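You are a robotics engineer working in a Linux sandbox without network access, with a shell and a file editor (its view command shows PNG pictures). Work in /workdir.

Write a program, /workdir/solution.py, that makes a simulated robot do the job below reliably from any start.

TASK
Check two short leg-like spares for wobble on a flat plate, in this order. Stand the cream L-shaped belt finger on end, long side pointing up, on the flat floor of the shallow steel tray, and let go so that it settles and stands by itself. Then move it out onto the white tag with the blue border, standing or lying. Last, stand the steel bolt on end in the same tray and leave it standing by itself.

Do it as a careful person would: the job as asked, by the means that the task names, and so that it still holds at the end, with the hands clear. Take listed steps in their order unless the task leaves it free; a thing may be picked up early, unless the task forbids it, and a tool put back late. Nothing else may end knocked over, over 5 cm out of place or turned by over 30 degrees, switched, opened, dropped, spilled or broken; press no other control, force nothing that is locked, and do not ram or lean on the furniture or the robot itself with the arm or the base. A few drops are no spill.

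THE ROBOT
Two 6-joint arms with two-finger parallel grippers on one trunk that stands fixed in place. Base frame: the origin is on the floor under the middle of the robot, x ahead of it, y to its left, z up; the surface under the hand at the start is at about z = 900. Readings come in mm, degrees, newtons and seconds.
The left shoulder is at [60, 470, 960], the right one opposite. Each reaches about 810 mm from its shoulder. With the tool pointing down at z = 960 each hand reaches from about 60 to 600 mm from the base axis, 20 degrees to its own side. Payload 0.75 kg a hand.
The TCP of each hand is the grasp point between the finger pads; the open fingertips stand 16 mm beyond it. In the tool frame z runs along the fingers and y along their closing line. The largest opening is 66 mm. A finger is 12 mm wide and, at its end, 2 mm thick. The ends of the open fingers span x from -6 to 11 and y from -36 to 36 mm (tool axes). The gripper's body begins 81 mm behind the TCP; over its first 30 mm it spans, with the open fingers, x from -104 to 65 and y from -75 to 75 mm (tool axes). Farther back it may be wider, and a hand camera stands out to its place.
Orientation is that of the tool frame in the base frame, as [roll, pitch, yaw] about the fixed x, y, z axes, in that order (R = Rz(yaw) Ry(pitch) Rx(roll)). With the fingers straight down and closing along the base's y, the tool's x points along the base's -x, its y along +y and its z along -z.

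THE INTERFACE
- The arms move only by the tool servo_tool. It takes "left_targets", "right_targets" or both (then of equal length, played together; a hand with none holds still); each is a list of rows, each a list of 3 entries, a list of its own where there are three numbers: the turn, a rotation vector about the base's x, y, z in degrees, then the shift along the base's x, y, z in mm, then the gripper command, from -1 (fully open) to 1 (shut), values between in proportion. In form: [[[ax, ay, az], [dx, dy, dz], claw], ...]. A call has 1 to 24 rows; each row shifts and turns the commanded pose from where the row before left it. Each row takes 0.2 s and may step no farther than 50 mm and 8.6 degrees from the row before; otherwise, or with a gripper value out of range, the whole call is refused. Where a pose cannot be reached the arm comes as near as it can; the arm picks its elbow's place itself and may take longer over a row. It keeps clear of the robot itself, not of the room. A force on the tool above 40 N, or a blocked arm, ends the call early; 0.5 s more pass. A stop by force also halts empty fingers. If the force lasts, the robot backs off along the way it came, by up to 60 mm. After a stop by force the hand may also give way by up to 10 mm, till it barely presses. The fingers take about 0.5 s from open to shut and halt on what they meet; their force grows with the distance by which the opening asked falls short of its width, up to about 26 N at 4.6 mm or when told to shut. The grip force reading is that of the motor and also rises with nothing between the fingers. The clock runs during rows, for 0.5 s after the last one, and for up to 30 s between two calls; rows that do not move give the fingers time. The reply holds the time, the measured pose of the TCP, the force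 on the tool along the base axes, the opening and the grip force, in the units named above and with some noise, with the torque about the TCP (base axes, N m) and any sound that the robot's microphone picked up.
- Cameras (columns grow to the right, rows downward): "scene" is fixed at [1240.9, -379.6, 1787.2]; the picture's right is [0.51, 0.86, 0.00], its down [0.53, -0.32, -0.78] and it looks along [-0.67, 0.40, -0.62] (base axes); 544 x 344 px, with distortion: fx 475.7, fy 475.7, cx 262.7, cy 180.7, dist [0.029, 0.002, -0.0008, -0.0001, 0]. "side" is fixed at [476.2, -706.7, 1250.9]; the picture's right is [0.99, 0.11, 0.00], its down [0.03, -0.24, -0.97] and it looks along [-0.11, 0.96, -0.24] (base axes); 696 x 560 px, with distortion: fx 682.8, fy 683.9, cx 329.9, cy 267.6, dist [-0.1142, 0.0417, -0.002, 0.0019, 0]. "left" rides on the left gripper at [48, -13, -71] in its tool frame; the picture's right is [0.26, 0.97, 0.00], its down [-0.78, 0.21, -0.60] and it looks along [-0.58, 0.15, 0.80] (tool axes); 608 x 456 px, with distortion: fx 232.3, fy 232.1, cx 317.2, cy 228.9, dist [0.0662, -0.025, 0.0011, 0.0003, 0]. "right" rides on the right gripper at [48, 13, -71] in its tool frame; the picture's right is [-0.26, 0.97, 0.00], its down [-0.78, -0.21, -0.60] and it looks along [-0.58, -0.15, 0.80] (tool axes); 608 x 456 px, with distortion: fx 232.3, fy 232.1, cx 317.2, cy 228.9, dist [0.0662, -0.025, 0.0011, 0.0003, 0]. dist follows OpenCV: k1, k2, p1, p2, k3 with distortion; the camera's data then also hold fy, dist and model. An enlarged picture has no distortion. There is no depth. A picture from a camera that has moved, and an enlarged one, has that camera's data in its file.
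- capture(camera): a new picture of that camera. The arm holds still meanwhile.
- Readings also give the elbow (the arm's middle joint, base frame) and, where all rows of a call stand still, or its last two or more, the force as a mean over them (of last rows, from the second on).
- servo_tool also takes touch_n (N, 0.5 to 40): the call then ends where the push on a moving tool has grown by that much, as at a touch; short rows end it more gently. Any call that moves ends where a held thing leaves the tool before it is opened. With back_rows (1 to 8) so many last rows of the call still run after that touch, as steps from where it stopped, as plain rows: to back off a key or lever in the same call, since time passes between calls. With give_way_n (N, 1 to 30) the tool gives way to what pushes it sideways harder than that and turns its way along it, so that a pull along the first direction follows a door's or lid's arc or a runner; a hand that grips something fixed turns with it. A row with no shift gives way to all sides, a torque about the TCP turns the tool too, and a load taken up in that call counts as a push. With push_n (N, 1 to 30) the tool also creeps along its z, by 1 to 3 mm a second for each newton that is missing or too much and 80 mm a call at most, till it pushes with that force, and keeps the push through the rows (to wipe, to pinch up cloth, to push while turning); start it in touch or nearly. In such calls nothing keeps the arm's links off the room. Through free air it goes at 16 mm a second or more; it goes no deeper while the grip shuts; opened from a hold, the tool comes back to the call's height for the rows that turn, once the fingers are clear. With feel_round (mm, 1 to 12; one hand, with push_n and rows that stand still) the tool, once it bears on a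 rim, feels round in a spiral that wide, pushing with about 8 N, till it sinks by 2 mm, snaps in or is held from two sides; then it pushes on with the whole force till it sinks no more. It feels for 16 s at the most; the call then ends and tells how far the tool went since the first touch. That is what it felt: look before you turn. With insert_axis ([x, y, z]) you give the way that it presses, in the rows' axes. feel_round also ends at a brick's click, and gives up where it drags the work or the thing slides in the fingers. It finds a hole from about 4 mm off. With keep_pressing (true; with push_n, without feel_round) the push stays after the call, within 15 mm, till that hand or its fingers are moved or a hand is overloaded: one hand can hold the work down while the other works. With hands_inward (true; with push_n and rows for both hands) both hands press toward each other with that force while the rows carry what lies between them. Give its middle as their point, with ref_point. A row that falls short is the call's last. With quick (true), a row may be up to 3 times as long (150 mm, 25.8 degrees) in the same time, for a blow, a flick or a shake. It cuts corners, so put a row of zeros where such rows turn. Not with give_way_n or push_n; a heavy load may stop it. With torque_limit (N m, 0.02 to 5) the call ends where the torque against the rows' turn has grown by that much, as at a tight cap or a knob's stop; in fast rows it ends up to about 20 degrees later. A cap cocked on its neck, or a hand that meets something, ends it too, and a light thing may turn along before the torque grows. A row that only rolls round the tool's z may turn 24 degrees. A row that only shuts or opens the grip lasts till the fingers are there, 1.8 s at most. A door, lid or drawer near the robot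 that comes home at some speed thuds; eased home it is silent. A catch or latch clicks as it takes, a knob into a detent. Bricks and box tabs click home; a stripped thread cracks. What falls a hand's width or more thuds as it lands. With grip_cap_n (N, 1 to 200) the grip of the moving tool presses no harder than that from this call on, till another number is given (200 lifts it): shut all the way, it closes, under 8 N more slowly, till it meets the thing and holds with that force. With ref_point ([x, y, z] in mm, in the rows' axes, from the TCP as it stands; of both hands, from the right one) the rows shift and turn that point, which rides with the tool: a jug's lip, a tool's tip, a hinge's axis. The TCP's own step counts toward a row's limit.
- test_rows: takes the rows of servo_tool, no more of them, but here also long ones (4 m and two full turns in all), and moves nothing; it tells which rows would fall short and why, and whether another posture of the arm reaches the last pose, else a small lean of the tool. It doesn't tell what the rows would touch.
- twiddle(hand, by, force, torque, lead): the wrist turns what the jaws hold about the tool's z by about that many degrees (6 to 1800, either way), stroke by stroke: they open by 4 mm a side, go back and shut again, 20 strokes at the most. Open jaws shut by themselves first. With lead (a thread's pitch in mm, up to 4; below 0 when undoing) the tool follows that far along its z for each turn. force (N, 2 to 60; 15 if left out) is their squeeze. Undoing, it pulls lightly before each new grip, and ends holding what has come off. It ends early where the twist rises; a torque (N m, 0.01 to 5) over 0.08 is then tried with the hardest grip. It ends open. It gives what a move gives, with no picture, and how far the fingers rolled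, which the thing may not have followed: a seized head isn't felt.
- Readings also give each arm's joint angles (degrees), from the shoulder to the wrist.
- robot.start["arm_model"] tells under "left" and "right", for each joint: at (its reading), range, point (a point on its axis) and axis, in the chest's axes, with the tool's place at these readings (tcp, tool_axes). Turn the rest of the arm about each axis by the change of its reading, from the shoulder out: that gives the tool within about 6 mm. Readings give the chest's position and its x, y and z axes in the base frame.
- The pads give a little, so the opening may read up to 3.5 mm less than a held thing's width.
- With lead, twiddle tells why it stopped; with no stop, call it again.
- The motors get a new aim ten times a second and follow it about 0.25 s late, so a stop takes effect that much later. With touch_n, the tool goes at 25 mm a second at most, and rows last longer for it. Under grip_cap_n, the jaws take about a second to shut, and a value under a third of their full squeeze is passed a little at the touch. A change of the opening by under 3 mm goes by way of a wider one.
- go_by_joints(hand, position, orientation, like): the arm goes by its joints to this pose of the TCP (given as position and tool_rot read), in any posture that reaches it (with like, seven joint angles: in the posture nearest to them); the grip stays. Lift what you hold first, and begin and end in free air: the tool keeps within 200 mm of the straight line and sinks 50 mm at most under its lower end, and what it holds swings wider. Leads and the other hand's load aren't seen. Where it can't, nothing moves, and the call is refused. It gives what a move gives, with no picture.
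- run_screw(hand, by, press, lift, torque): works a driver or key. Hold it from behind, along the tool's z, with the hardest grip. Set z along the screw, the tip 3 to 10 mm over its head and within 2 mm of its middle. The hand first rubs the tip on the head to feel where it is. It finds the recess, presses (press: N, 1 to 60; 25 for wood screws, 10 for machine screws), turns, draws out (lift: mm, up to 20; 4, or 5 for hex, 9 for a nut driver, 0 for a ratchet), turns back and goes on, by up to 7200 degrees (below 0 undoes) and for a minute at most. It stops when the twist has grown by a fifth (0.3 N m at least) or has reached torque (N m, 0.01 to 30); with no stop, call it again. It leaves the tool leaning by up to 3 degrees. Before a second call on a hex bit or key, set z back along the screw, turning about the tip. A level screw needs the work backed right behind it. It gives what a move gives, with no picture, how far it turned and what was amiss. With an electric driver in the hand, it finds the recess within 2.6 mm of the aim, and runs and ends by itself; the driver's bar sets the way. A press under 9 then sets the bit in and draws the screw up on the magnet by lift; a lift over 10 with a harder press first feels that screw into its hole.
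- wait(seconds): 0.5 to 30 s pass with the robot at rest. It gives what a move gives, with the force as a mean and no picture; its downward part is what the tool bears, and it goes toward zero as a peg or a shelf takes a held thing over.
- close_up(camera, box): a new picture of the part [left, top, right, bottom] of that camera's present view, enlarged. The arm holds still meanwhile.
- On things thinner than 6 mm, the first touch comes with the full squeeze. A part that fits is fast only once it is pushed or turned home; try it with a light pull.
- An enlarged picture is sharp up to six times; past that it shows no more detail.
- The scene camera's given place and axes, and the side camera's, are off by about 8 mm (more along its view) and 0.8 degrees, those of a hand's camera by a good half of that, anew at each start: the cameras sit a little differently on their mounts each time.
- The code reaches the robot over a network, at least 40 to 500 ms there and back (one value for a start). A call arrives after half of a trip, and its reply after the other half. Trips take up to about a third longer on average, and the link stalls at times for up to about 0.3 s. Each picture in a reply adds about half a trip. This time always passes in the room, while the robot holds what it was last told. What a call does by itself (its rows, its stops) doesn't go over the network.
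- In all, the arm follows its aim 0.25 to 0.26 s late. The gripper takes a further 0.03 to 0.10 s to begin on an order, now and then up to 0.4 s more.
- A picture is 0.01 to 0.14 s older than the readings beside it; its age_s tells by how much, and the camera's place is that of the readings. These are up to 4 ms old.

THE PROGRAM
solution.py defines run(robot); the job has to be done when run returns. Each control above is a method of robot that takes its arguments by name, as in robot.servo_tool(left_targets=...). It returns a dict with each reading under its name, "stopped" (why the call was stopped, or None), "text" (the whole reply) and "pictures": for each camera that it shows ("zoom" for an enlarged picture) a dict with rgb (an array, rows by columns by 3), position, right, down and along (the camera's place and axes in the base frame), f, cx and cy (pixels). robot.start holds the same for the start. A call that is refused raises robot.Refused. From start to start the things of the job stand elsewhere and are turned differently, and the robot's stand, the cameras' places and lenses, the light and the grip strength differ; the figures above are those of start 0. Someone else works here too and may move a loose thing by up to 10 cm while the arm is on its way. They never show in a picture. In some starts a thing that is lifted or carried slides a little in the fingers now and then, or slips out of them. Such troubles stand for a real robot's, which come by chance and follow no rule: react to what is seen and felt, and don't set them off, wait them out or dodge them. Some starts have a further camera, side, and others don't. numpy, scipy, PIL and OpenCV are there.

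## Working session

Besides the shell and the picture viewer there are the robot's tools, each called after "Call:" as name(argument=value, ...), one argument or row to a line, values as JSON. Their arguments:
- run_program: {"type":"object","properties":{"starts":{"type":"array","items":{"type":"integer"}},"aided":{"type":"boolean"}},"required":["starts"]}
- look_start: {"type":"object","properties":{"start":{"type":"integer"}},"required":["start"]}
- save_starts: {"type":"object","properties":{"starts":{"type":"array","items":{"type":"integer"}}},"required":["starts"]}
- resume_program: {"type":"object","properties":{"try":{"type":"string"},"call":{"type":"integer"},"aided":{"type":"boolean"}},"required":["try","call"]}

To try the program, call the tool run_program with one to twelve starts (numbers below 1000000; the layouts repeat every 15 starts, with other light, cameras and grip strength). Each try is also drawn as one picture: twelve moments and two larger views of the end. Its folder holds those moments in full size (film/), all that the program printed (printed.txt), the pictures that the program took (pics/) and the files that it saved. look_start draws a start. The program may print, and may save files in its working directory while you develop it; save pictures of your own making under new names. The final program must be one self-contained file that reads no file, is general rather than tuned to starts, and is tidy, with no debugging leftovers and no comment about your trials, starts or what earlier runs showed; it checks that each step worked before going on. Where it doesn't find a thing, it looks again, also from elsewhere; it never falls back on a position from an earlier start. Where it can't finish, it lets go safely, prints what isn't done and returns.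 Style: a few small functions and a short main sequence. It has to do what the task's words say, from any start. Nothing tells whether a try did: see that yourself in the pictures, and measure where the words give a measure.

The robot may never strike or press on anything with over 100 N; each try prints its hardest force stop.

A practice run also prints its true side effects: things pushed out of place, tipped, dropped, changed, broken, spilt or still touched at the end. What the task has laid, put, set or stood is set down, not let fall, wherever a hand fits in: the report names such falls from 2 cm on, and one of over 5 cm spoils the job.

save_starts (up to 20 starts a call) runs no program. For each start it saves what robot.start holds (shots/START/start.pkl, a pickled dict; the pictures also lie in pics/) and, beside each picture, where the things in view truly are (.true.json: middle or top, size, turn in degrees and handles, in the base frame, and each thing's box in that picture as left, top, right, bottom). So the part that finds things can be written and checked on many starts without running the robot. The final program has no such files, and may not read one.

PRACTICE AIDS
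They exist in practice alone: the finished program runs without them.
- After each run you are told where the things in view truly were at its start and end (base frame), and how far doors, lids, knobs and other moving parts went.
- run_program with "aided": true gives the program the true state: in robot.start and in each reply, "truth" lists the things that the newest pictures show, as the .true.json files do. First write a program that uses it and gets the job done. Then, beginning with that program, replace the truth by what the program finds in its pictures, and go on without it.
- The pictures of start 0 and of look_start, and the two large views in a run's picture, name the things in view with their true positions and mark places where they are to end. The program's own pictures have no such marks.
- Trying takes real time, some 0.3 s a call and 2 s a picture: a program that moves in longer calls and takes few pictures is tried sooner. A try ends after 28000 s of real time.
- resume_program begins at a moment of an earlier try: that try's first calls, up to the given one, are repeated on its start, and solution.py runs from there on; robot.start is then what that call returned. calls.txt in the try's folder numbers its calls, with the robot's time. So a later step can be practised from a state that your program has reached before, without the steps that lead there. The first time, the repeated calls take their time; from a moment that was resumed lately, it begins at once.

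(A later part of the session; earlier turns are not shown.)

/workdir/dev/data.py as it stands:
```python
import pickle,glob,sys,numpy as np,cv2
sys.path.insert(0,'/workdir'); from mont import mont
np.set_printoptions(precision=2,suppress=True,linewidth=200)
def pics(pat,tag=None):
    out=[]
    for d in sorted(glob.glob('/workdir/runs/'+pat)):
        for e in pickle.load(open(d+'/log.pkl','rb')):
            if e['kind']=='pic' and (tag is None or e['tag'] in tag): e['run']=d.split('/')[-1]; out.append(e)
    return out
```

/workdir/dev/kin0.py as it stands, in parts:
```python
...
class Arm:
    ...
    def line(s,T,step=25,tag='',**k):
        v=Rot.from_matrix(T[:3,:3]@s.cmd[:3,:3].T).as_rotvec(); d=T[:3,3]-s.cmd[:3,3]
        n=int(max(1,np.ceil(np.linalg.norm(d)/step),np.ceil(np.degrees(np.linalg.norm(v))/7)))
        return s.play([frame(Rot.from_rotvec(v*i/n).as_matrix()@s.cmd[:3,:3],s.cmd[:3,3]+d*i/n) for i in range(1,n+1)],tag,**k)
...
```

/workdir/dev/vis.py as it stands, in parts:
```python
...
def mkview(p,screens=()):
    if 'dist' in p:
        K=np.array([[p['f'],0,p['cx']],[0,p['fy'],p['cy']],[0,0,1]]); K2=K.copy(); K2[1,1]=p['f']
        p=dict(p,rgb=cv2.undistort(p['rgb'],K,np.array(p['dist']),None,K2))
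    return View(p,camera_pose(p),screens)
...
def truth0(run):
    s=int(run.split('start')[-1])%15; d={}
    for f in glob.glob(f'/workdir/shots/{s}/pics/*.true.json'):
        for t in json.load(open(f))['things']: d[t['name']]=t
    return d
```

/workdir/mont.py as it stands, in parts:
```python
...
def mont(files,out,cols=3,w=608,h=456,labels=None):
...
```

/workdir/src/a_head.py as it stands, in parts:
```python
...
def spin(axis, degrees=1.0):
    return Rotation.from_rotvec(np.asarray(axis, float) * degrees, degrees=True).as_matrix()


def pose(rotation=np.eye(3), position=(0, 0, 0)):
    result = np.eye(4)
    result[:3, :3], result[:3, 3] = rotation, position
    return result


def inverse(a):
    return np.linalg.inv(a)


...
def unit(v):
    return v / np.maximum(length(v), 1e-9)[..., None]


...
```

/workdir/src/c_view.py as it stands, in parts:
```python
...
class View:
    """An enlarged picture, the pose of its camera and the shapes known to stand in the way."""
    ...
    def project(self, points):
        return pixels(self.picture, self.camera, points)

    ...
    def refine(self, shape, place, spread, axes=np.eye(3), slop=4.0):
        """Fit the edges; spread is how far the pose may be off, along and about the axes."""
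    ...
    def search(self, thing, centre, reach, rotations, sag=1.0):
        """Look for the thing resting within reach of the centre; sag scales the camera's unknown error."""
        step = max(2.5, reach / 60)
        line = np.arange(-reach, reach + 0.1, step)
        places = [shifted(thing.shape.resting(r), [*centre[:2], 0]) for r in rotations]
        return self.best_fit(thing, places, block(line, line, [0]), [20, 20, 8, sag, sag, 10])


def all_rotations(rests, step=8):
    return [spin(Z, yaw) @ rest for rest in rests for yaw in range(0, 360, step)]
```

View /workdir/m.png

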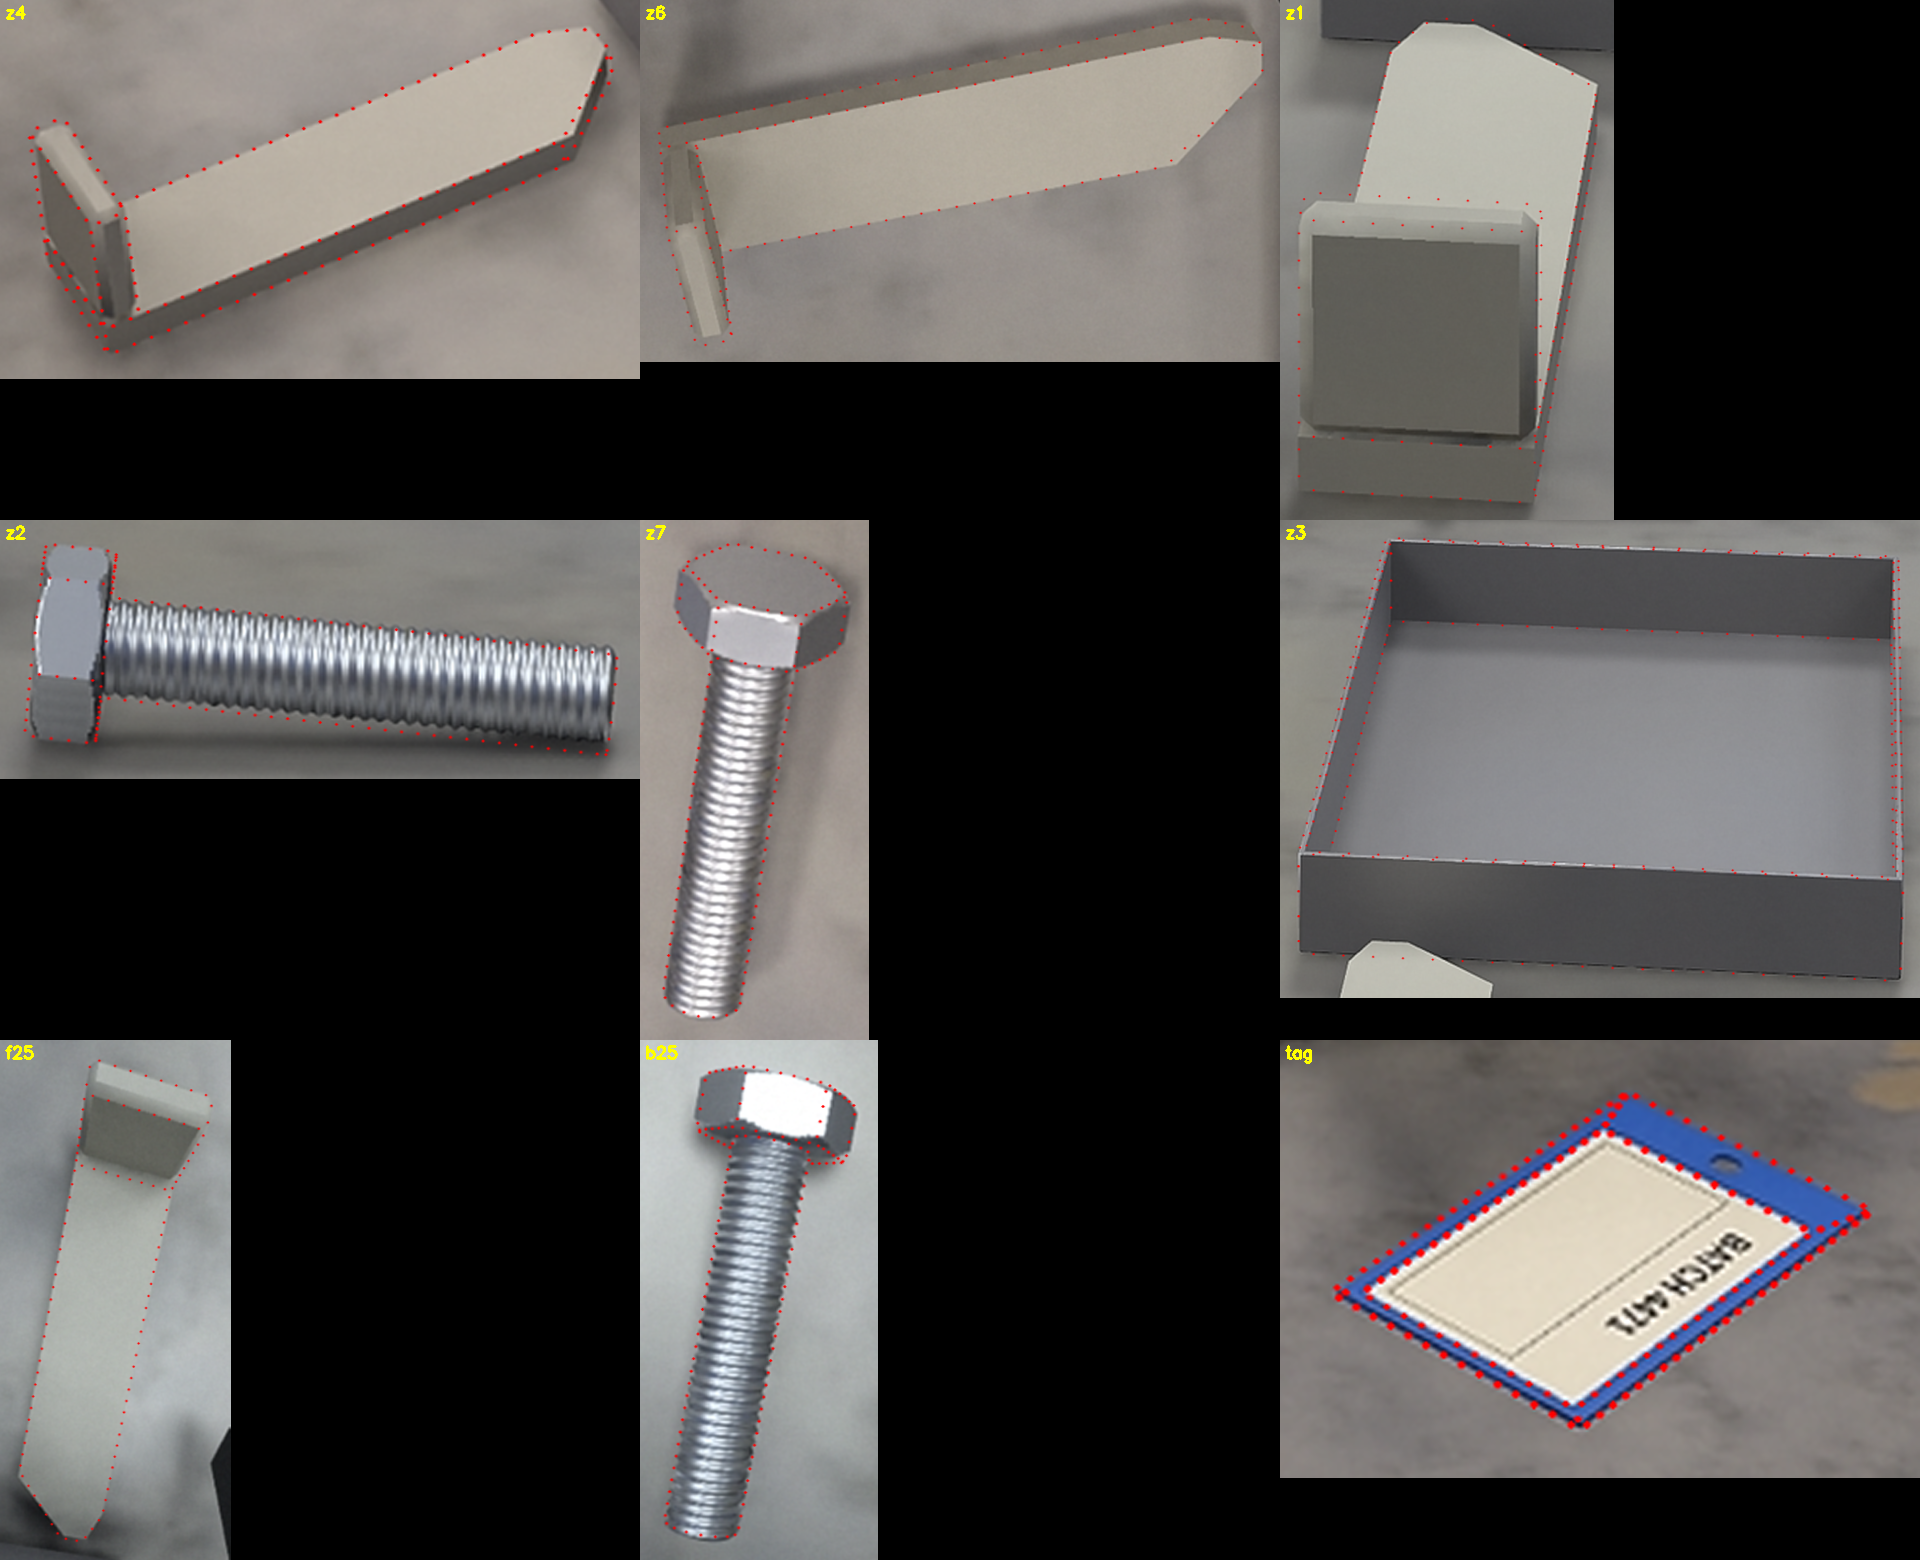

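```bash
cd /workdir/dev; cat > t2.py <<'E'
from vis import *
def zp(n):
    p=json.load(open(f'/workdir/runs/002_start0/pics/00{n}_zoom.json')); p['rgb']=cv2.imread(f'/workdir/runs/002_start0/pics/00{n}_zoom.png')[:,:,::-1]; return p
def calib(p,c):
    v=mkview(p); s,T=v.search(TRAY,np.array(c),40,all_rotations(TRAY.rests),2)
    for i in range(3): T=v.refine(TRAY.shape,T,[30,30,30,3,3,3],slop=1)
    if T[0,0]<0: T=T@pose(spin(Z,180))
    return pose(np.eye(3),c)@inverse(T)@v.camera
cam=calib(zp(3),[440,100,900]); print(cam[:3,3]-zp(3)['position'])
def rect(p,cam,o,a,b,ra,rb,k=16):
    v=View(p,cam); A,B=np.meshgrid(np.arange(*ra,1/k),np.arange(*rb,1/k)); P=np.array(o)+A[...,None]*a+B[...,None]*b
    uv=v.project(P).astype(np.float32); im=cv2.remap(p['rgb'][:,:,::-1].copy(),uv[...,0],uv[...,1],cv2.INTER_CUBIC)
    for x in range(ra[0],ra[1]):
        cv2.line(im,((x-ra[0])*k,0),((x-ra[0])*k,im.shape[0] if x%10==0 else 14 if x%5==0 else 6),(0,0,255),1)
    for y in range(rb[0],rb[1]):
        cv2.line(im,(0,(y-rb[0])*k),(im.shape[1] if y%10==0 else 14 if y%5==0 else 6,(y-rb[0])*k),(0,0,255),1)
    return im
w=unit(np.array([420,250,908.5])-cam[:3,3]); dn=unit(np.cross(w,X)); print(dn)
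ims=[rect(zp(2),cam,[420,250,908.5],X,dn,(-35,35),(-15,15),13)]
for r in ('007_start11','007_start16','007_start6'):
    tr=truth0(r); c=np.array(tr['weighing tray']['centre'])-[0,0,9]; cm=calib(pics(r,['scene wide'])[0]['pic'],c); b=np.array(tr['bolt']['centre'])-[0,0,.5]
    w=unit(b-cm[:3,3]); dn=unit(np.cross(w,X)); print(r,w)
    ims.append(rect(pics(r,['scene bolt'])[0]['pic'],cm,b,X,dn,(-35,35),(-15,15),13))
mont(ims,'/workdir/m.png',cols=2,w=910,h=390)
E
python3 t2.py
```

```text
[ 0.49 -5.02  0.27]
[ 0.   -0.34 -0.94]
007_start11 [-0.62  0.35 -0.7 ]
007_start16 [ 0.19  0.79 -0.58]
007_start6 [-0.78  0.17 -0.6 ]
```

View /workdir/m.png

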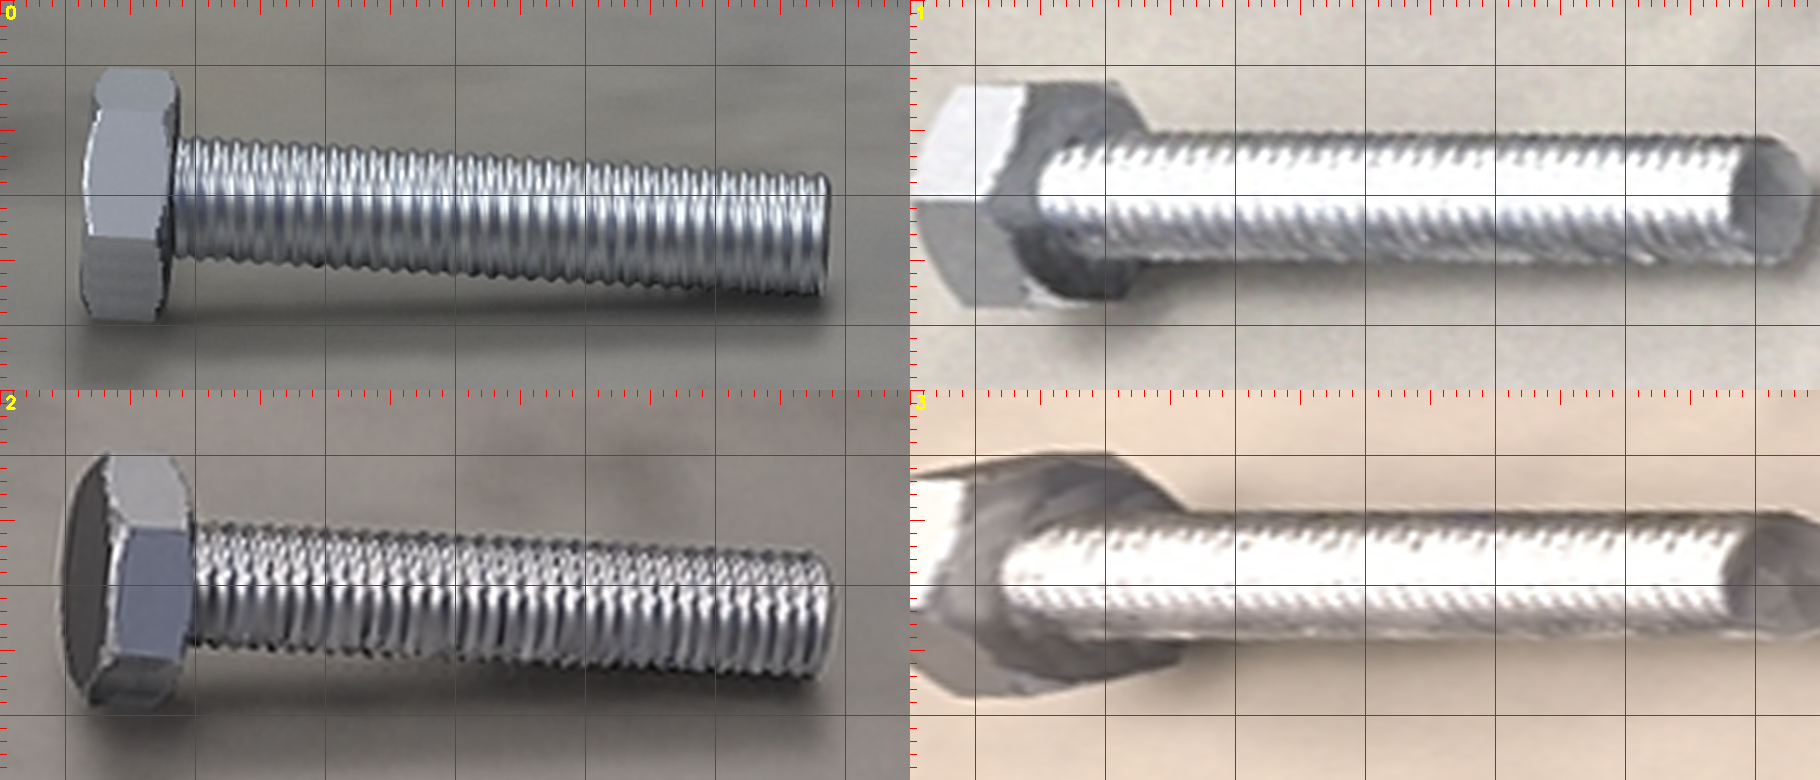

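```bash
cd /workdir; ls; ls src dev runs; cat src/a_head.py src/b_shapes.py
```

```text
dev
m.png
m_scene.png
mont.py
pics
runs
shots
solution.py
src
start0
tab.py
dev:
an1.py
data.py
exp2.py
exp3.py
exp4.py
exp5.py
exp6.py
getpic.py
kin0.py
t1.py
t2.py
view1.py
vis.py

runs:
002_start0
003_start0
004_start0
004_start2
005_start0
006_start0
007_start11
007_start16
007_start6
008_start2

src:
a_head.py
b_shapes.py
c_view.py
"""Stand the belt finger in the tray, move it onto the tag, then stand the bolt in the tray.

Things are found by fitting their outlines to enlarged pictures. A lying part is gripped with the
hand leaning one way and set down with it leaning the other way, which stands the part on end.
Poses are 4 x 4 matrices in the base frame, lengths are in mm and angles in degrees.
"""
from collections import namedtuple
from itertools import product

import cv2
import numpy as np
from scipy.ndimage import map_coordinates
from scipy.spatial import ConvexHull
from scipy.spatial.transform import Rotation

BENCH = 900.0
X, Y, Z = np.eye(3)


class Setback(Exception):
    """A step did not work out; looking again and repeating it may help."""


# ---------------------------------------------------------------- geometry

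def spin(axis, degrees=1.0):
    return Rotation.from_rotvec(np.asarray(axis, float) * degrees, degrees=True).as_matrix()


def pose(rotation=np.eye(3), position=(0, 0, 0)):
    result = np.eye(4)
    result[:3, :3], result[:3, 3] = rotation, position
    return result


def inverse(a):
    return np.linalg.inv(a)


def apply(a, points):
    return np.asarray(points, float) @ a[:3, :3].T + a[:3, 3]


def shifted(a, by):
    return pose(a[:3, :3], a[:3, 3] + by)


def turned(a, rotation, about):
    return pose(rotation @ a[:3, :3], about + rotation @ (a[:3, 3] - about))


def turn_between(a, b):
    """The rotation vector that takes the orientation of pose a to that of pose b."""
    return Rotation.from_matrix(b[:3, :3] @ a[:3, :3].T).as_rotvec(degrees=True)


def aligning(a, b):
    """The smallest rotation that takes direction a to direction b."""
    return Rotation.align_vectors([b], [a])[0].as_matrix()


def length(v):
    return np.linalg.norm(v, axis=-1)


def unit(v):
    return v / np.maximum(length(v), 1e-9)[..., None]


def heading(v):
    return np.degrees(np.arctan2(v[1], v[0]))


def angle(a, b):
    return np.degrees(np.arccos(np.clip(unit(a) @ unit(b), -1, 1)))


# ---------------------------------------------------------------- shapes

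def block(xs, ys, zs):
    return np.array(list(product(xs, ys, zs)), float)


def prism(sides, radius, zs):
    turns = (np.arange(sides) + 0.5) * 2 * np.pi / sides
    return np.array([[radius * np.cos(t), radius * np.sin(t), z] for t in turns for z in zs])


def walls(outer, inner, floor, top):
    """Four mitred walls between two rectangles, each given as (x0, x1, y0, y1)."""
    corners = [(0, 2), (1, 2), (1, 3), (0, 3), (0, 2)]
    return [np.array([[box[i], box[j], z] for i, j in corners[k:k + 2]
                      for box, low in ((outer, 0), (inner, floor)) for z in (low, top)]) for k in range(4)]


class Shape:
    """A union of convex solids, with sample points along the edges of all but the fillers."""

    def __init__(self, solids, spacing, fillers=()):
        hulls = [ConvexHull(s) for s in [*solids, *fillers]]
        self.planes = [np.unique(h.equations.round(5), axis=0) for h in hulls]
        self.corners = np.vstack(solids)
        self.middle = (self.corners.min(0) + self.corners.max(0)) / 2
        self.radius = length(self.corners - self.middle).max()
        samples = []
        for hull in hulls[:len(solids)]:
            for i, k in product(range(len(hull.simplices)), range(3)):
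                j = hull.neighbors[i, k]
                a, b = hull.points[np.delete(hull.simplices[i], k)]
                faces = hull.equations[[i, j], :3]
                if i < j and faces[0] @ faces[1] < 0.999:
                    count = int(length(b - a) / spacing + 0.5)
                    samples += [[a + (b - a) * (n + 0.5) / count, unit(b - a), *faces] for n in range(count)]
        self.points, self.along, self.face_a, self.face_b = np.array(samples).transpose(1, 0, 2)
        self.sharp = (self.face_a * self.face_b).sum(1) < 0.8

    def blocks(self, eye, points, upto=1.0):
        """Which rays from the eye through the points meet the shape within that share of the way."""
        met = np.zeros(len(points), bool)
        for planes in self.planes:
            rate = (points - eye) @ planes[:, :3].T
            at = -(planes[:, :3] @ eye + planes[:, 3]) / np.where(rate == 0, 1e-9, rate)
            enter = np.maximum(np.where(rate < 0, at, 0).max(1), 0)
            met |= enter < np.minimum(np.where(rate >= 0, at, np.inf).min(1), upto)
        return met

    def edges(self, eye):
        """The edge samples seen from the eye: points, directions, and which of them are outlines."""
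        rays = eye - self.points
        front_a, front_b = (rays * self.face_a).sum(1) > 0, (rays * self.face_b).sum(1) > 0
        outline = front_a ^ front_b
        seen = np.flatnonzero(outline | (front_a & self.sharp))
        lifted = self.points[seen] + 0.1 * unit(self.face_a + self.face_b)[seen] + 0.5 * unit(rays[seen])
        seen = seen[~self.blocks(eye, lifted)]
        return self.points[seen], self.along[seen], outline[seen]

    def fringe(self, eye, count=40):
        """Points that appear just inside and just outside the outline."""
        points, along, outline = self.edges(eye)
        across = unit(np.cross(along, points - eye))[outline]
        result = []
        for offset, inside in ((2.5, True), (4.0, False)):
            near = np.vstack([points[outline] + offset * across, points[outline] - offset * across])
            near = near[self.blocks(eye, near, np.inf) == inside]
            result.append(near[np.linspace(0, len(near) - 1, count).astype(int)])
        return result

    def resting(self, rotation, height=BENCH):
        """The pose in which it rests, so turned, with its middle over the origin."""
        middle = rotation @ self.middle
        return pose(rotation, [-middle[0], -middle[1], height - (self.corners @ rotation[2]).min()])


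# A part's z runs along its long side from the face it is to stand on; the finger's foot points along x.
Thing = namedtuple("Thing", "name shape rests tint")
FLAT = spin(Y, -90)
BLADE = [(-12, 0), (12, 0), (12, 82), (-2, 98), (-8, 98), (-12, 90)]
FINGER = Thing("belt finger",
               Shape([np.array([[x, y, z] for x in (0, 6) for y, z in BLADE]), block((6, 30), (-12, 12), (0, 6))], 3),
               [FLAT, np.eye(3), spin(X, 90), spin(X, -90), spin(Y, 104.5)], 0.025)
BOLT = Thing("bolt", Shape([prism(6, 9.6, (0, 7)) @ spin(Z, 0).T, prism(16, 5, (7, 57))], 1.6),
             [FLAT, np.eye(3)], None)
TRAY = Thing("tray", Shape(walls((-50, 50, -75, 75), (-49, 49, -74, 74), 1, 18), 5,
                           [block((-49, 49), (-74, 74), (0, 0.8))]), [np.eye(3)], -0.035)
TAG = Thing("tag", Shape(walls((-60, 60, -35, 35), (-55, 42, -30, 30), 0, 0.5), 5), [np.eye(3)], -0.25)
```

```bash
cd /workdir; cat src/c_view.py; cat dev/vis.py dev/data.py
```

```text
# ---------------------------------------------------------------- pictures

def blur(image, sigma):
    return cv2.GaussianBlur(image, (0, 0), max(sigma, 0.3))


def camera_pose(picture):
    axes = Rotation.from_matrix(np.array([picture[k] for k in ("right", "down", "along")]).T)
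    return pose(axes.as_matrix(), picture["position"])


def pixels(picture, camera, points):
    local = apply(inverse(camera), points)
    return local[..., :2] / np.maximum(local[..., 2:], 1.0) * picture["f"] + [picture["cx"], picture["cy"]]


class View:
    """An enlarged picture, the pose of its camera and the shapes known to stand in the way."""

    def __init__(self, picture, camera, screens=()):
        self.picture, self.camera, self.screens = picture, camera, list(screens)
        self.eye = camera[:3, 3]
        log = np.log(picture["rgb"].astype(np.float32) + 12)
        self.size = np.array(log.shape[1::-1])
        self.light = blur(log.mean(2), 0.8)
        self.tint = blur(log @ np.float32([-0.3, 1, -0.7]), 1.3)       # cream is above the bench, steel below
        self.slopes = [cv2.Sobel(image, cv2.CV_32F, *order) * gain / 8
                       for image, gain in ((self.light, 1), (self.tint, 4)) for order in ((1, 0), (0, 1))]

    def project(self, points):
        return pixels(self.picture, self.camera, points)

    def scale(self, point):
        """Pixels to the millimetre at that point."""
        return self.picture["f"] / max(apply(inverse(self.camera), point)[2], 1.0)

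    def shows(self, points):
        spots = self.project(points)
        seen = np.all((spots > 3) & (spots < self.size - 4), axis=-1)
        for shape, place in self.screens:
            local = inverse(place)
            seen &= ~shape.blocks(apply(local, self.eye), apply(local, points))
        return seen

    def sample(self, image, spots):
        return map_coordinates(image, [spots[..., 1], spots[..., 0]], order=1, mode="nearest")

    def bench_tint(self, centre, reach):
        points = block(*[c + np.linspace(-reach, reach, 25) for c in centre[:2]], [BENCH])
        tints = self.sample(self.tint, self.project(points[self.shows(points)]))
        if len(tints) < 10:
            return np.median(self.tint)
        return tints[np.argmax((np.abs(tints - tints[:, None]) < 0.01).sum(1))]

    def likeness(self, thing, centre):
        """How much each pixel looks like the thing: by its tint, or for the bolt by its fine detail."""
        tint = self.tint - self.bench_tint(centre, 200)
        if thing.tint is None:
            detail = np.minimum(np.hypot(*self.slopes[:2]) / 0.06, 1)
            return (blur(detail, self.scale(centre)) * (np.abs(tint) < 0.2)).astype(np.float32)
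        share = tint / thing.tint
        return np.where(np.abs(share) < 5, np.clip(share, -0.5, 1), 0).astype(np.float32)

    def edge_offsets(self, shape, place, reach):
        """For the visible edge samples: points, image normals, offset to the best edge and its strength."""
        points, along, _ = shape.edges(apply(inverse(place), self.eye))
        points, along = apply(place, points), along @ place[:3, :3].T
        seen = self.shows(points)
        points, along = points[seen], along[seen]
        spots = self.project(points)
        tangents = unit(self.project(points + 0.5 * along) - spots)
        normals = tangents[:, ::-1] * [1, -1]
        steps = np.arange(-reach - 0.5, reach + 1, 0.5)
        grid = (spots[:, None, None] + steps[:, None, None] * normals[:, None, None]
                + np.array([-2.0, 0, 2])[:, None] * tangents[:, None, None])
        slopes = np.stack([self.sample(s, grid).mean(2) for s in self.slopes], -1).reshape(-1, len(steps), 2, 2)
        across = length((slopes * normals[:, None, None]).sum(-1))
        lengthwise = length((slopes * tangents[:, None, None]).sum(-1))
        clear = np.maximum(across - lengthwise, 0)[:, 1:-1]
        before, peak, after = across[:, :-2], across[:, 1:-1], across[:, 2:]
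        strength = clear ** 2 / (clear ** 2 + 0.014 ** 2) * ((peak >= before) & (peak > after))
        offsets = steps[1:-1] + 0.25 * (before - after) / np.minimum(before + after - 2 * peak, -1e-9)
        best = np.arange(len(points)), (strength * np.exp(-(steps[1:-1] / reach) ** 2)).argmax(1)
        return points, normals, np.clip(offsets[best], -reach, reach), strength[best]

    def refine(self, shape, place, spread, axes=np.eye(3), slop=4.0):
        """Fit the edges; spread is how far the pose may be off, along and about the axes."""
        centre = apply(place, shape.middle)
        first = np.clip(slop * self.scale(centre), 3, 16)
        change, fitted = np.zeros(6), place
        for reach in np.round(np.geomspace(first, 2.5, 9) * 2) / 2:
            points, normals, offsets, strength = self.edge_offsets(shape, fitted, reach)
            if len(points) < 12:
                break
            arms = points - centre - axes @ change[:3]
            moves = [a + 0 * arms for a in axes.T] + [np.radians(np.cross(a, arms)) for a in axes.T]
            spots = self.project(points)
            rates = np.stack([((self.project(points + 0.01 * m) - spots) * normals).sum(1) * 100 for m in moves], 1)
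            step, prior = np.zeros(6), 1 / np.square(spread)
            for _ in range(4):
                weight = strength / (1 + ((offsets - rates @ step) / (0.4 * reach)) ** 2) / (0.6 * reach) ** 2
                step = np.linalg.solve(rates.T * weight @ rates + np.diag(prior),
                                       rates.T @ (weight * offsets) - prior * change)
            change += step
            fitted = shifted(turned(place, spin(axes @ change[3:]), centre), axes @ change[:3])
        return fitted

    def support(self, shape, place):
        """The share of the shape's edges that the picture confirms; little if few are in sight."""
        tolerance = max(1.2, 0.4 * self.scale(apply(place, shape.middle)))
        points, _, offsets, strength = self.edge_offsets(shape, place, np.ceil(2 * tolerance))
        expected = len(shape.edges(apply(inverse(place), self.eye))[0])
        return (strength * np.exp(-0.5 * (offsets / tolerance) ** 2)).sum() / max(len(points), 0.35 * expected, 1)

    def contrast(self, likeness, shape, place, shifts):
        """For each shift of the pose, how much more alike the picture is inside the outline than outside."""
        to_camera = inverse(self.camera)
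        offsets = (shifts @ to_camera[:3, :3].T).astype(np.float32)
        means = []
        for points in shape.fringe(apply(inverse(place), self.eye)):
            local = apply(to_camera @ place, points).astype(np.float32)
            gain = np.float32(self.picture["f"]) / np.maximum(offsets[:, 2:] + local[:, 2], 1)
            u, v = ((offsets[:, k, None] + local[:, k]) * gain + np.float32(self.picture[c])
                    for k, c in enumerate(("cx", "cy")))
            means.append(cv2.remap(likeness, u, v, cv2.INTER_NEAREST, borderValue=0).mean(1))
        return means[0] - means[1]

    def best_fit(self, thing, places, shifts, spread, axes=np.eye(3), tries=8):
        """Try each pose at each shift and refine the likeliest; gives the best one's score and pose."""
        shape = thing.shape
        centre = apply(places[0], shape.middle)
        likeness = self.likeness(thing, centre)
        smooth = blur(likeness, 0.8 * self.scale(centre))
        rough = []
        for place in places:
            scores = self.contrast(smooth, shape, place, shifts)
            rough.append((scores.max(), shifted(place, shifts[scores.argmax()])))
        tried, fits = [], []
        for _, place in sorted(rough, key=lambda r: -r[0]):
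            corners = apply(place, shape.corners)
            if len(tried) < tries and all(length(corners - other).max() > 5 for other in tried):
                tried.append(corners)
                place = self.refine(shape, place, spread, axes)
                contrast = self.contrast(likeness, shape, place, np.zeros((1, 3)))[0]
                fits.append((self.support(shape, place) * np.clip(0.4 + contrast / 0.6, 0, 1), place))
        return max(fits, key=lambda f: f[0])

    def search(self, thing, centre, reach, rotations, sag=1.0):
        """Look for the thing resting within reach of the centre; sag scales the camera's unknown error."""
        step = max(2.5, reach / 60)
        line = np.arange(-reach, reach + 0.1, step)
        places = [shifted(thing.shape.resting(r), [*centre[:2], 0]) for r in rotations]
        return self.best_fit(thing, places, block(line, line, [0]), [20, 20, 8, sag, sag, 10])


def all_rotations(rests, step=8):
    return [spin(Z, yaw) @ rest for rest in rests for yaw in range(0, 360, step)]


import sys; sys.path.insert(0,'/workdir/dev')
from data import *
import time,json
for _f in ('a_head','b_shapes','c_view'): exec(open(f'/workdir/src/{_f}.py').read())
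def mkview(p,screens=()):
    if 'dist' in p:
        K=np.array([[p['f'],0,p['cx']],[0,p['fy'],p['cy']],[0,0,1]]); K2=K.copy(); K2[1,1]=p['f']
        p=dict(p,rgb=cv2.undistort(p['rgb'],K,np.array(p['dist']),None,K2))
    return View(p,camera_pose(p),screens)
def draw(v,items,up=1,crop=None):
    im=cv2.resize(v.picture['rgb'][:,:,::-1],None,fx=up,fy=up,interpolation=cv2.INTER_CUBIC); allp=[]
    for k,(sh,T) in enumerate(items):
        P,_,_=sh.edges(apply(inverse(T),v.eye)); P=apply(T,P); s=v.shows(P); uv=(v.project(P)+.5)*up-.5
        for (u,w),ok in zip(uv,s):
            if abs(u)<5000 and abs(w)<5000: cv2.circle(im,(int(u*16),int(w*16)),14,[(0,0,255),(0,200,0),(255,0,255),(0,160,255)][k%4] if ok else (255,128,0),-1,cv2.LINE_AA,4)
        allp.append(uv[s])
    if crop:
        a=np.vstack(allp); lo=np.maximum(a.min(0)-crop,0).astype(int); hi=(a.max(0)+crop).astype(int); im=im[lo[1]:hi[1],lo[0]:hi[0]]
    return im
NAMES={'belt finger':'spare belt finger','bolt':'bolt','tray':'weighing tray','tag':'batch tag'}
def truth0(run):
    s=int(run.split('start')[-1])%15; d={}
    for f in glob.glob(f'/workdir/shots/{s}/pics/*.true.json'):
        for t in json.load(open(f))['things']: d[t['name']]=t
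    return d
import pickle,glob,sys,numpy as np,cv2
sys.path.insert(0,'/workdir'); from mont import mont
np.set_printoptions(precision=2,suppress=True,linewidth=200)
def pics(pat,tag=None):
    out=[]
    for d in sorted(glob.glob('/workdir/runs/'+pat)):
        for e in pickle.load(open(d+'/log.pkl','rb')):
            if e['kind']=='pic' and (tag is None or e['tag'] in tag): e['run']=d.split('/')[-1]; out.append(e)
    return out
```

```bash
cd /workdir; cat dev/kin0.py; cat dev/exp5.py 2>/dev/null | head -150
```

```text
import numpy as np, pickle, time
from scipy.spatial.transform import Rotation as Rot
UP=np.array([0,0,1.])
def rot(axis,deg): return Rot.from_rotvec(np.asarray(axis,float)*np.radians(deg)).as_matrix()
def frame(R=np.eye(3),p=(0,0,0)):
    T=np.eye(4);T[:3,:3]=R;T[:3,3]=p;return T
X,Y,Z=np.eye(3)
R0=np.array([[0,0,1.],[0,1,0],[-1,0,0]])
L1,L2,L3,OFF=305.94,300.,200.,11.31
LO=np.array([-175,-104,2,-175,-105,-175.]);HI=np.array([175,70,178,175,126,175.])
def shoulder(h): return np.array([60,470. if h=='left' else -470.,960])
def fk(h,q):
    s=-1 if h=='left' else 1
    W=rot(Z,s*q[0]); F=W@rot(Y,q[1]+q[2]-90)
    R=F@rot(X,s*q[3])@rot(Y,q[4])@rot(X,s*q[5])@R0
    return frame(R,shoulder(h)+W@rot(Y,q[1]+OFF)@Z*L1+F@X*L2+R[:,2]*L3)
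def ik(h,T):
    s=-1 if h=='left' else 1
    w=T[:3,3]-T[:3,2]*L3-shoulder(h); d=np.linalg.norm(w)
    if d>L1+L2-0.1: return []
    yaw=np.degrees(np.arctan2(w[1],w[0])); el=np.degrees(np.arcsin(w[2]/d))
    a=np.degrees(np.arccos((L1**2+d*d-L2**2)/(2*L1*d))); b=np.degrees(np.arccos((L2**2+d*d-L1**2)/(2*L2*d)))
    q1=90-el-a-OFF; pitch=b-el
    M=(rot(Z,yaw)@rot(Y,pitch)).T@T[:3,:3]@R0.T
    out=[]
    for g in (1,-1):
        q4=np.degrees(np.arctan2(g*M[1,0],-g*M[2,0])); q6=np.degrees(np.arctan2(g*M[0,1],g*M[0,2]))
        out.append(np.array([s*yaw,q1,pitch+90-q1,s*q4,g*np.degrees(np.arccos(np.clip(M[0,0],-1,1))),s*q6]))
    return out
def ok(q): return np.all(q>LO+2) and np.all(q<HI-2)
def ikn(h,T,q0):
    c=[q for q in ik(h,T) if ok(q)]
    return min(c,key=lambda q:np.abs(q-q0).sum()) if c else None
def tool(p,yaw,tilt):
    """tilt>0: fingers point forward along yaw, camera side down"""
    return frame(rot(Z,yaw)@rot(Y,90-tilt)@R0,p)
class Arm:
    def __init__(s,robot,h,log):
        s.robot,s.h,s.log=robot,h,log; s.read(robot.start); s.cmd=s.T.copy(); s.claw=-1
    def read(s,r):
        h=s.h; s.T=frame(Rot.from_euler('xyz',r[h+'_tool_rot'],degrees=True).as_matrix(),r[h+'_position'])
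        s.q=np.delete(r[h+'_joint angles'],2); s.gap=r[h+'_finger_gap']; s.F=np.array(r[h+'_contact_force']); s.M=np.array(r[h+'_moment']); s.r=r
    def play(s,Ts,tag='',**k):
        for i in range(0,len(Ts),24):
            rows=[]
            for T in Ts[i:i+24]:
                rows.append([Rot.from_matrix(T[:3,:3]@s.cmd[:3,:3].T).as_rotvec(degrees=True).tolist(),(T[:3,3]-s.cmd[:3,3]).tolist(),s.claw]); s.cmd=T
            r=s.robot.servo_tool(**{s.h+'_targets':rows},**k); s.read(r)
            s.log.append(dict(kind='move',tag=tag,h=s.h,cmd=s.cmd.copy(),T=s.T,q=s.q,F=s.F,M=s.M,gap=s.gap,stopped=r['stopped'],t=r['time'],truth=r.get('truth')))
            if r['stopped']: print('STOP',tag,r['stopped'])
        return r
    def joints(s,q,tag=''):
        q0=ikn(s.h,s.cmd,s.q); n=1
        while True:
            Ts=[fk(s.h,q0+(q-q0)*i/n) for i in range(n+1)]
            if all(np.linalg.norm(a[:3,3]-b[:3,3])<35 and Rot.from_matrix(a[:3,:3].T@b[:3,:3]).magnitude()<np.radians(8) for a,b in zip(Ts,Ts[1:])): break
            n+=1
        return s.play(Ts[1:],tag)
    def goto(s,T,tag=''): return s.joints(ikn(s.h,T,s.q),tag)
    def line(s,T,step=25,tag='',**k):
        v=Rot.from_matrix(T[:3,:3]@s.cmd[:3,:3].T).as_rotvec(); d=T[:3,3]-s.cmd[:3,3]
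        n=int(max(1,np.ceil(np.linalg.norm(d)/step),np.ceil(np.degrees(np.linalg.norm(v))/7)))
        return s.play([frame(Rot.from_rotvec(v*i/n).as_matrix()@s.cmd[:3,:3],s.cmd[:3,3]+d*i/n) for i in range(1,n+1)],tag,**k)
    def shift(s,d,**k): return s.line(frame(s.cmd[:3,:3],s.cmd[:3,3]+d),**k)
    def grip(s,gap,**k):
        s.claw=1-gap/33; return s.play([s.cmd],'grip',**k)
    def snap(s,tag='',cam=None,box=None):
        cam=cam or s.h
        r=s.robot.capture(camera=cam) if box is None else s.robot.close_up(camera=cam,box=box)
        p=r['pictures'][cam if box is None else 'zoom']
        s.log.append(dict(kind='pic',tag=tag,h=s.h,cam=cam,pic=p,T=s.T,q=s.q,gap=s.gap,truth=r.get('truth'))); return p
def thing(tr,n): return next(t for t in tr if t['name']==n)
def zoom_on(a,cam,P,mm,tag):
    p=a.robot.start['pictures'][cam]; R=np.array([p['right'],p['down'],p['along']]); c=R@(np.array(P,float)-p['position'])
    K=np.array([[p['f'],0,p['cx']],[0,p['fy'],p['cy']],[0,0,1]]); import cv2
    u,v=cv2.projectPoints(c[None],np.zeros(3),np.zeros(3),K,p['dist'])[0].ravel(); r=mm*p['f']/c[2]/2
    H,W=p['rgb'].shape[:2]
    return a.snap(tag,cam,[int(max(0,u-r*W/H)),int(max(0,v-r)),int(min(W,u+r*W/H)),int(min(H,v+r))])
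def brief(a,tag,name=None):
    t=[x for x in a.r.get('truth',[]) if x['name']==name]
    print(tag,np.round(a.T[:3,3],1),'cmd',np.round(a.cmd[:3,3],1),'F',a.F,'gap',a.gap,a.r[a.h+'_gripper_force'],a.r['stopped'],[(x['centre'],x['tilt'],x['yaw'],x['foot_top_z']) for x in t])
def settle(a,T,n=5,tol=1.0,ang=0.5):
    for i in range(n):
        d=T[:3,3]-a.T[:3,3]; v=Rot.from_matrix(T[:3,:3]@a.T[:3,:3].T).as_rotvec()
        print('   settle',np.round(d,1),np.round(np.degrees(v),1))
        if np.linalg.norm(d)<tol and np.degrees(np.linalg.norm(v))<ang: break
        a.play([frame(Rot.from_rotvec(v).as_matrix()@a.cmd[:3,:3],a.cmd[:3,3]+d)],'settle')
def run(robot):
    log=[]
    try: work(robot,log)
    finally: pickle.dump(log,open('log.pkl','wb'))
def hand_zoom(a,P,mm,tag,p):
    R=np.array([p['right'],p['down'],p['along']]); c=R@(np.array(P,float)-p['position'])
    u,v=c[:2]/c[2]*p['f']+[p['cx'],p['cy']]; r=mm*p['f']/np.linalg.norm(c)/2
    return a.snap(tag,a.h,[int(max(0,u-r*4/3)),int(max(0,v-r)),int(min(608,u+r*4/3)),int(min(456,v+r))])
def work(robot,log):
    N='spare belt finger'
    tr=robot.start['truth']; c=np.array(thing(tr,'weighing tray')['centre']); f=np.array(thing(tr,N)['centre']); b=np.array(thing(tr,'bolt')['centre'])
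    h='left' if f[1]>-100 else 'right'; sg=1 if h=='left' else -1
    A={k:Arm(robot,k,log) for k in ('left','right')}
    A['left'].goto(tool([200,560,1150],20,0)); A['right'].goto(tool([200,-560,1150],-20,0))
    a=A[h]
    a.snap('scene','scene'); zoom_on(a,'scene',c,330,'scene wide')
    zoom_on(a,'scene',f,160,'scene finger'); zoom_on(a,'scene',b,130,'scene bolt')
    g=np.array([f[0],f[1]+22,917])
    a.goto(tool(g+[0,0,120],90,-30)); a.line(tool(g+[0,0,70],90,-30)); p=a.snap('finger70'); hand_zoom(a,f,220,'finger70z',p)
    a.line(tool(g+[0,0,25],90,-30)); p=a.snap('finger25'); hand_zoom(a,f,200,'finger25z',p)
    a.shift([0,0,110]); a.goto(tool([200,560*sg,1150],20*sg,0))
    a=A['left']; g=b+[10,0,8]; al=-30 if b[1]>200 else 35
    a.goto(tool(g+[-30,0,130],0,al+5)); a.line(tool(g+[-15,0,60],0,al)); p=a.snap('bolt60'); hand_zoom(a,b,140,'bolt60z',p)
    a.line(tool(g+[0,0,22],0,al)); p=a.snap('bolt25'); hand_zoom(a,b,120,'bolt25z',p)
    a.shift([-20,0,100])
```

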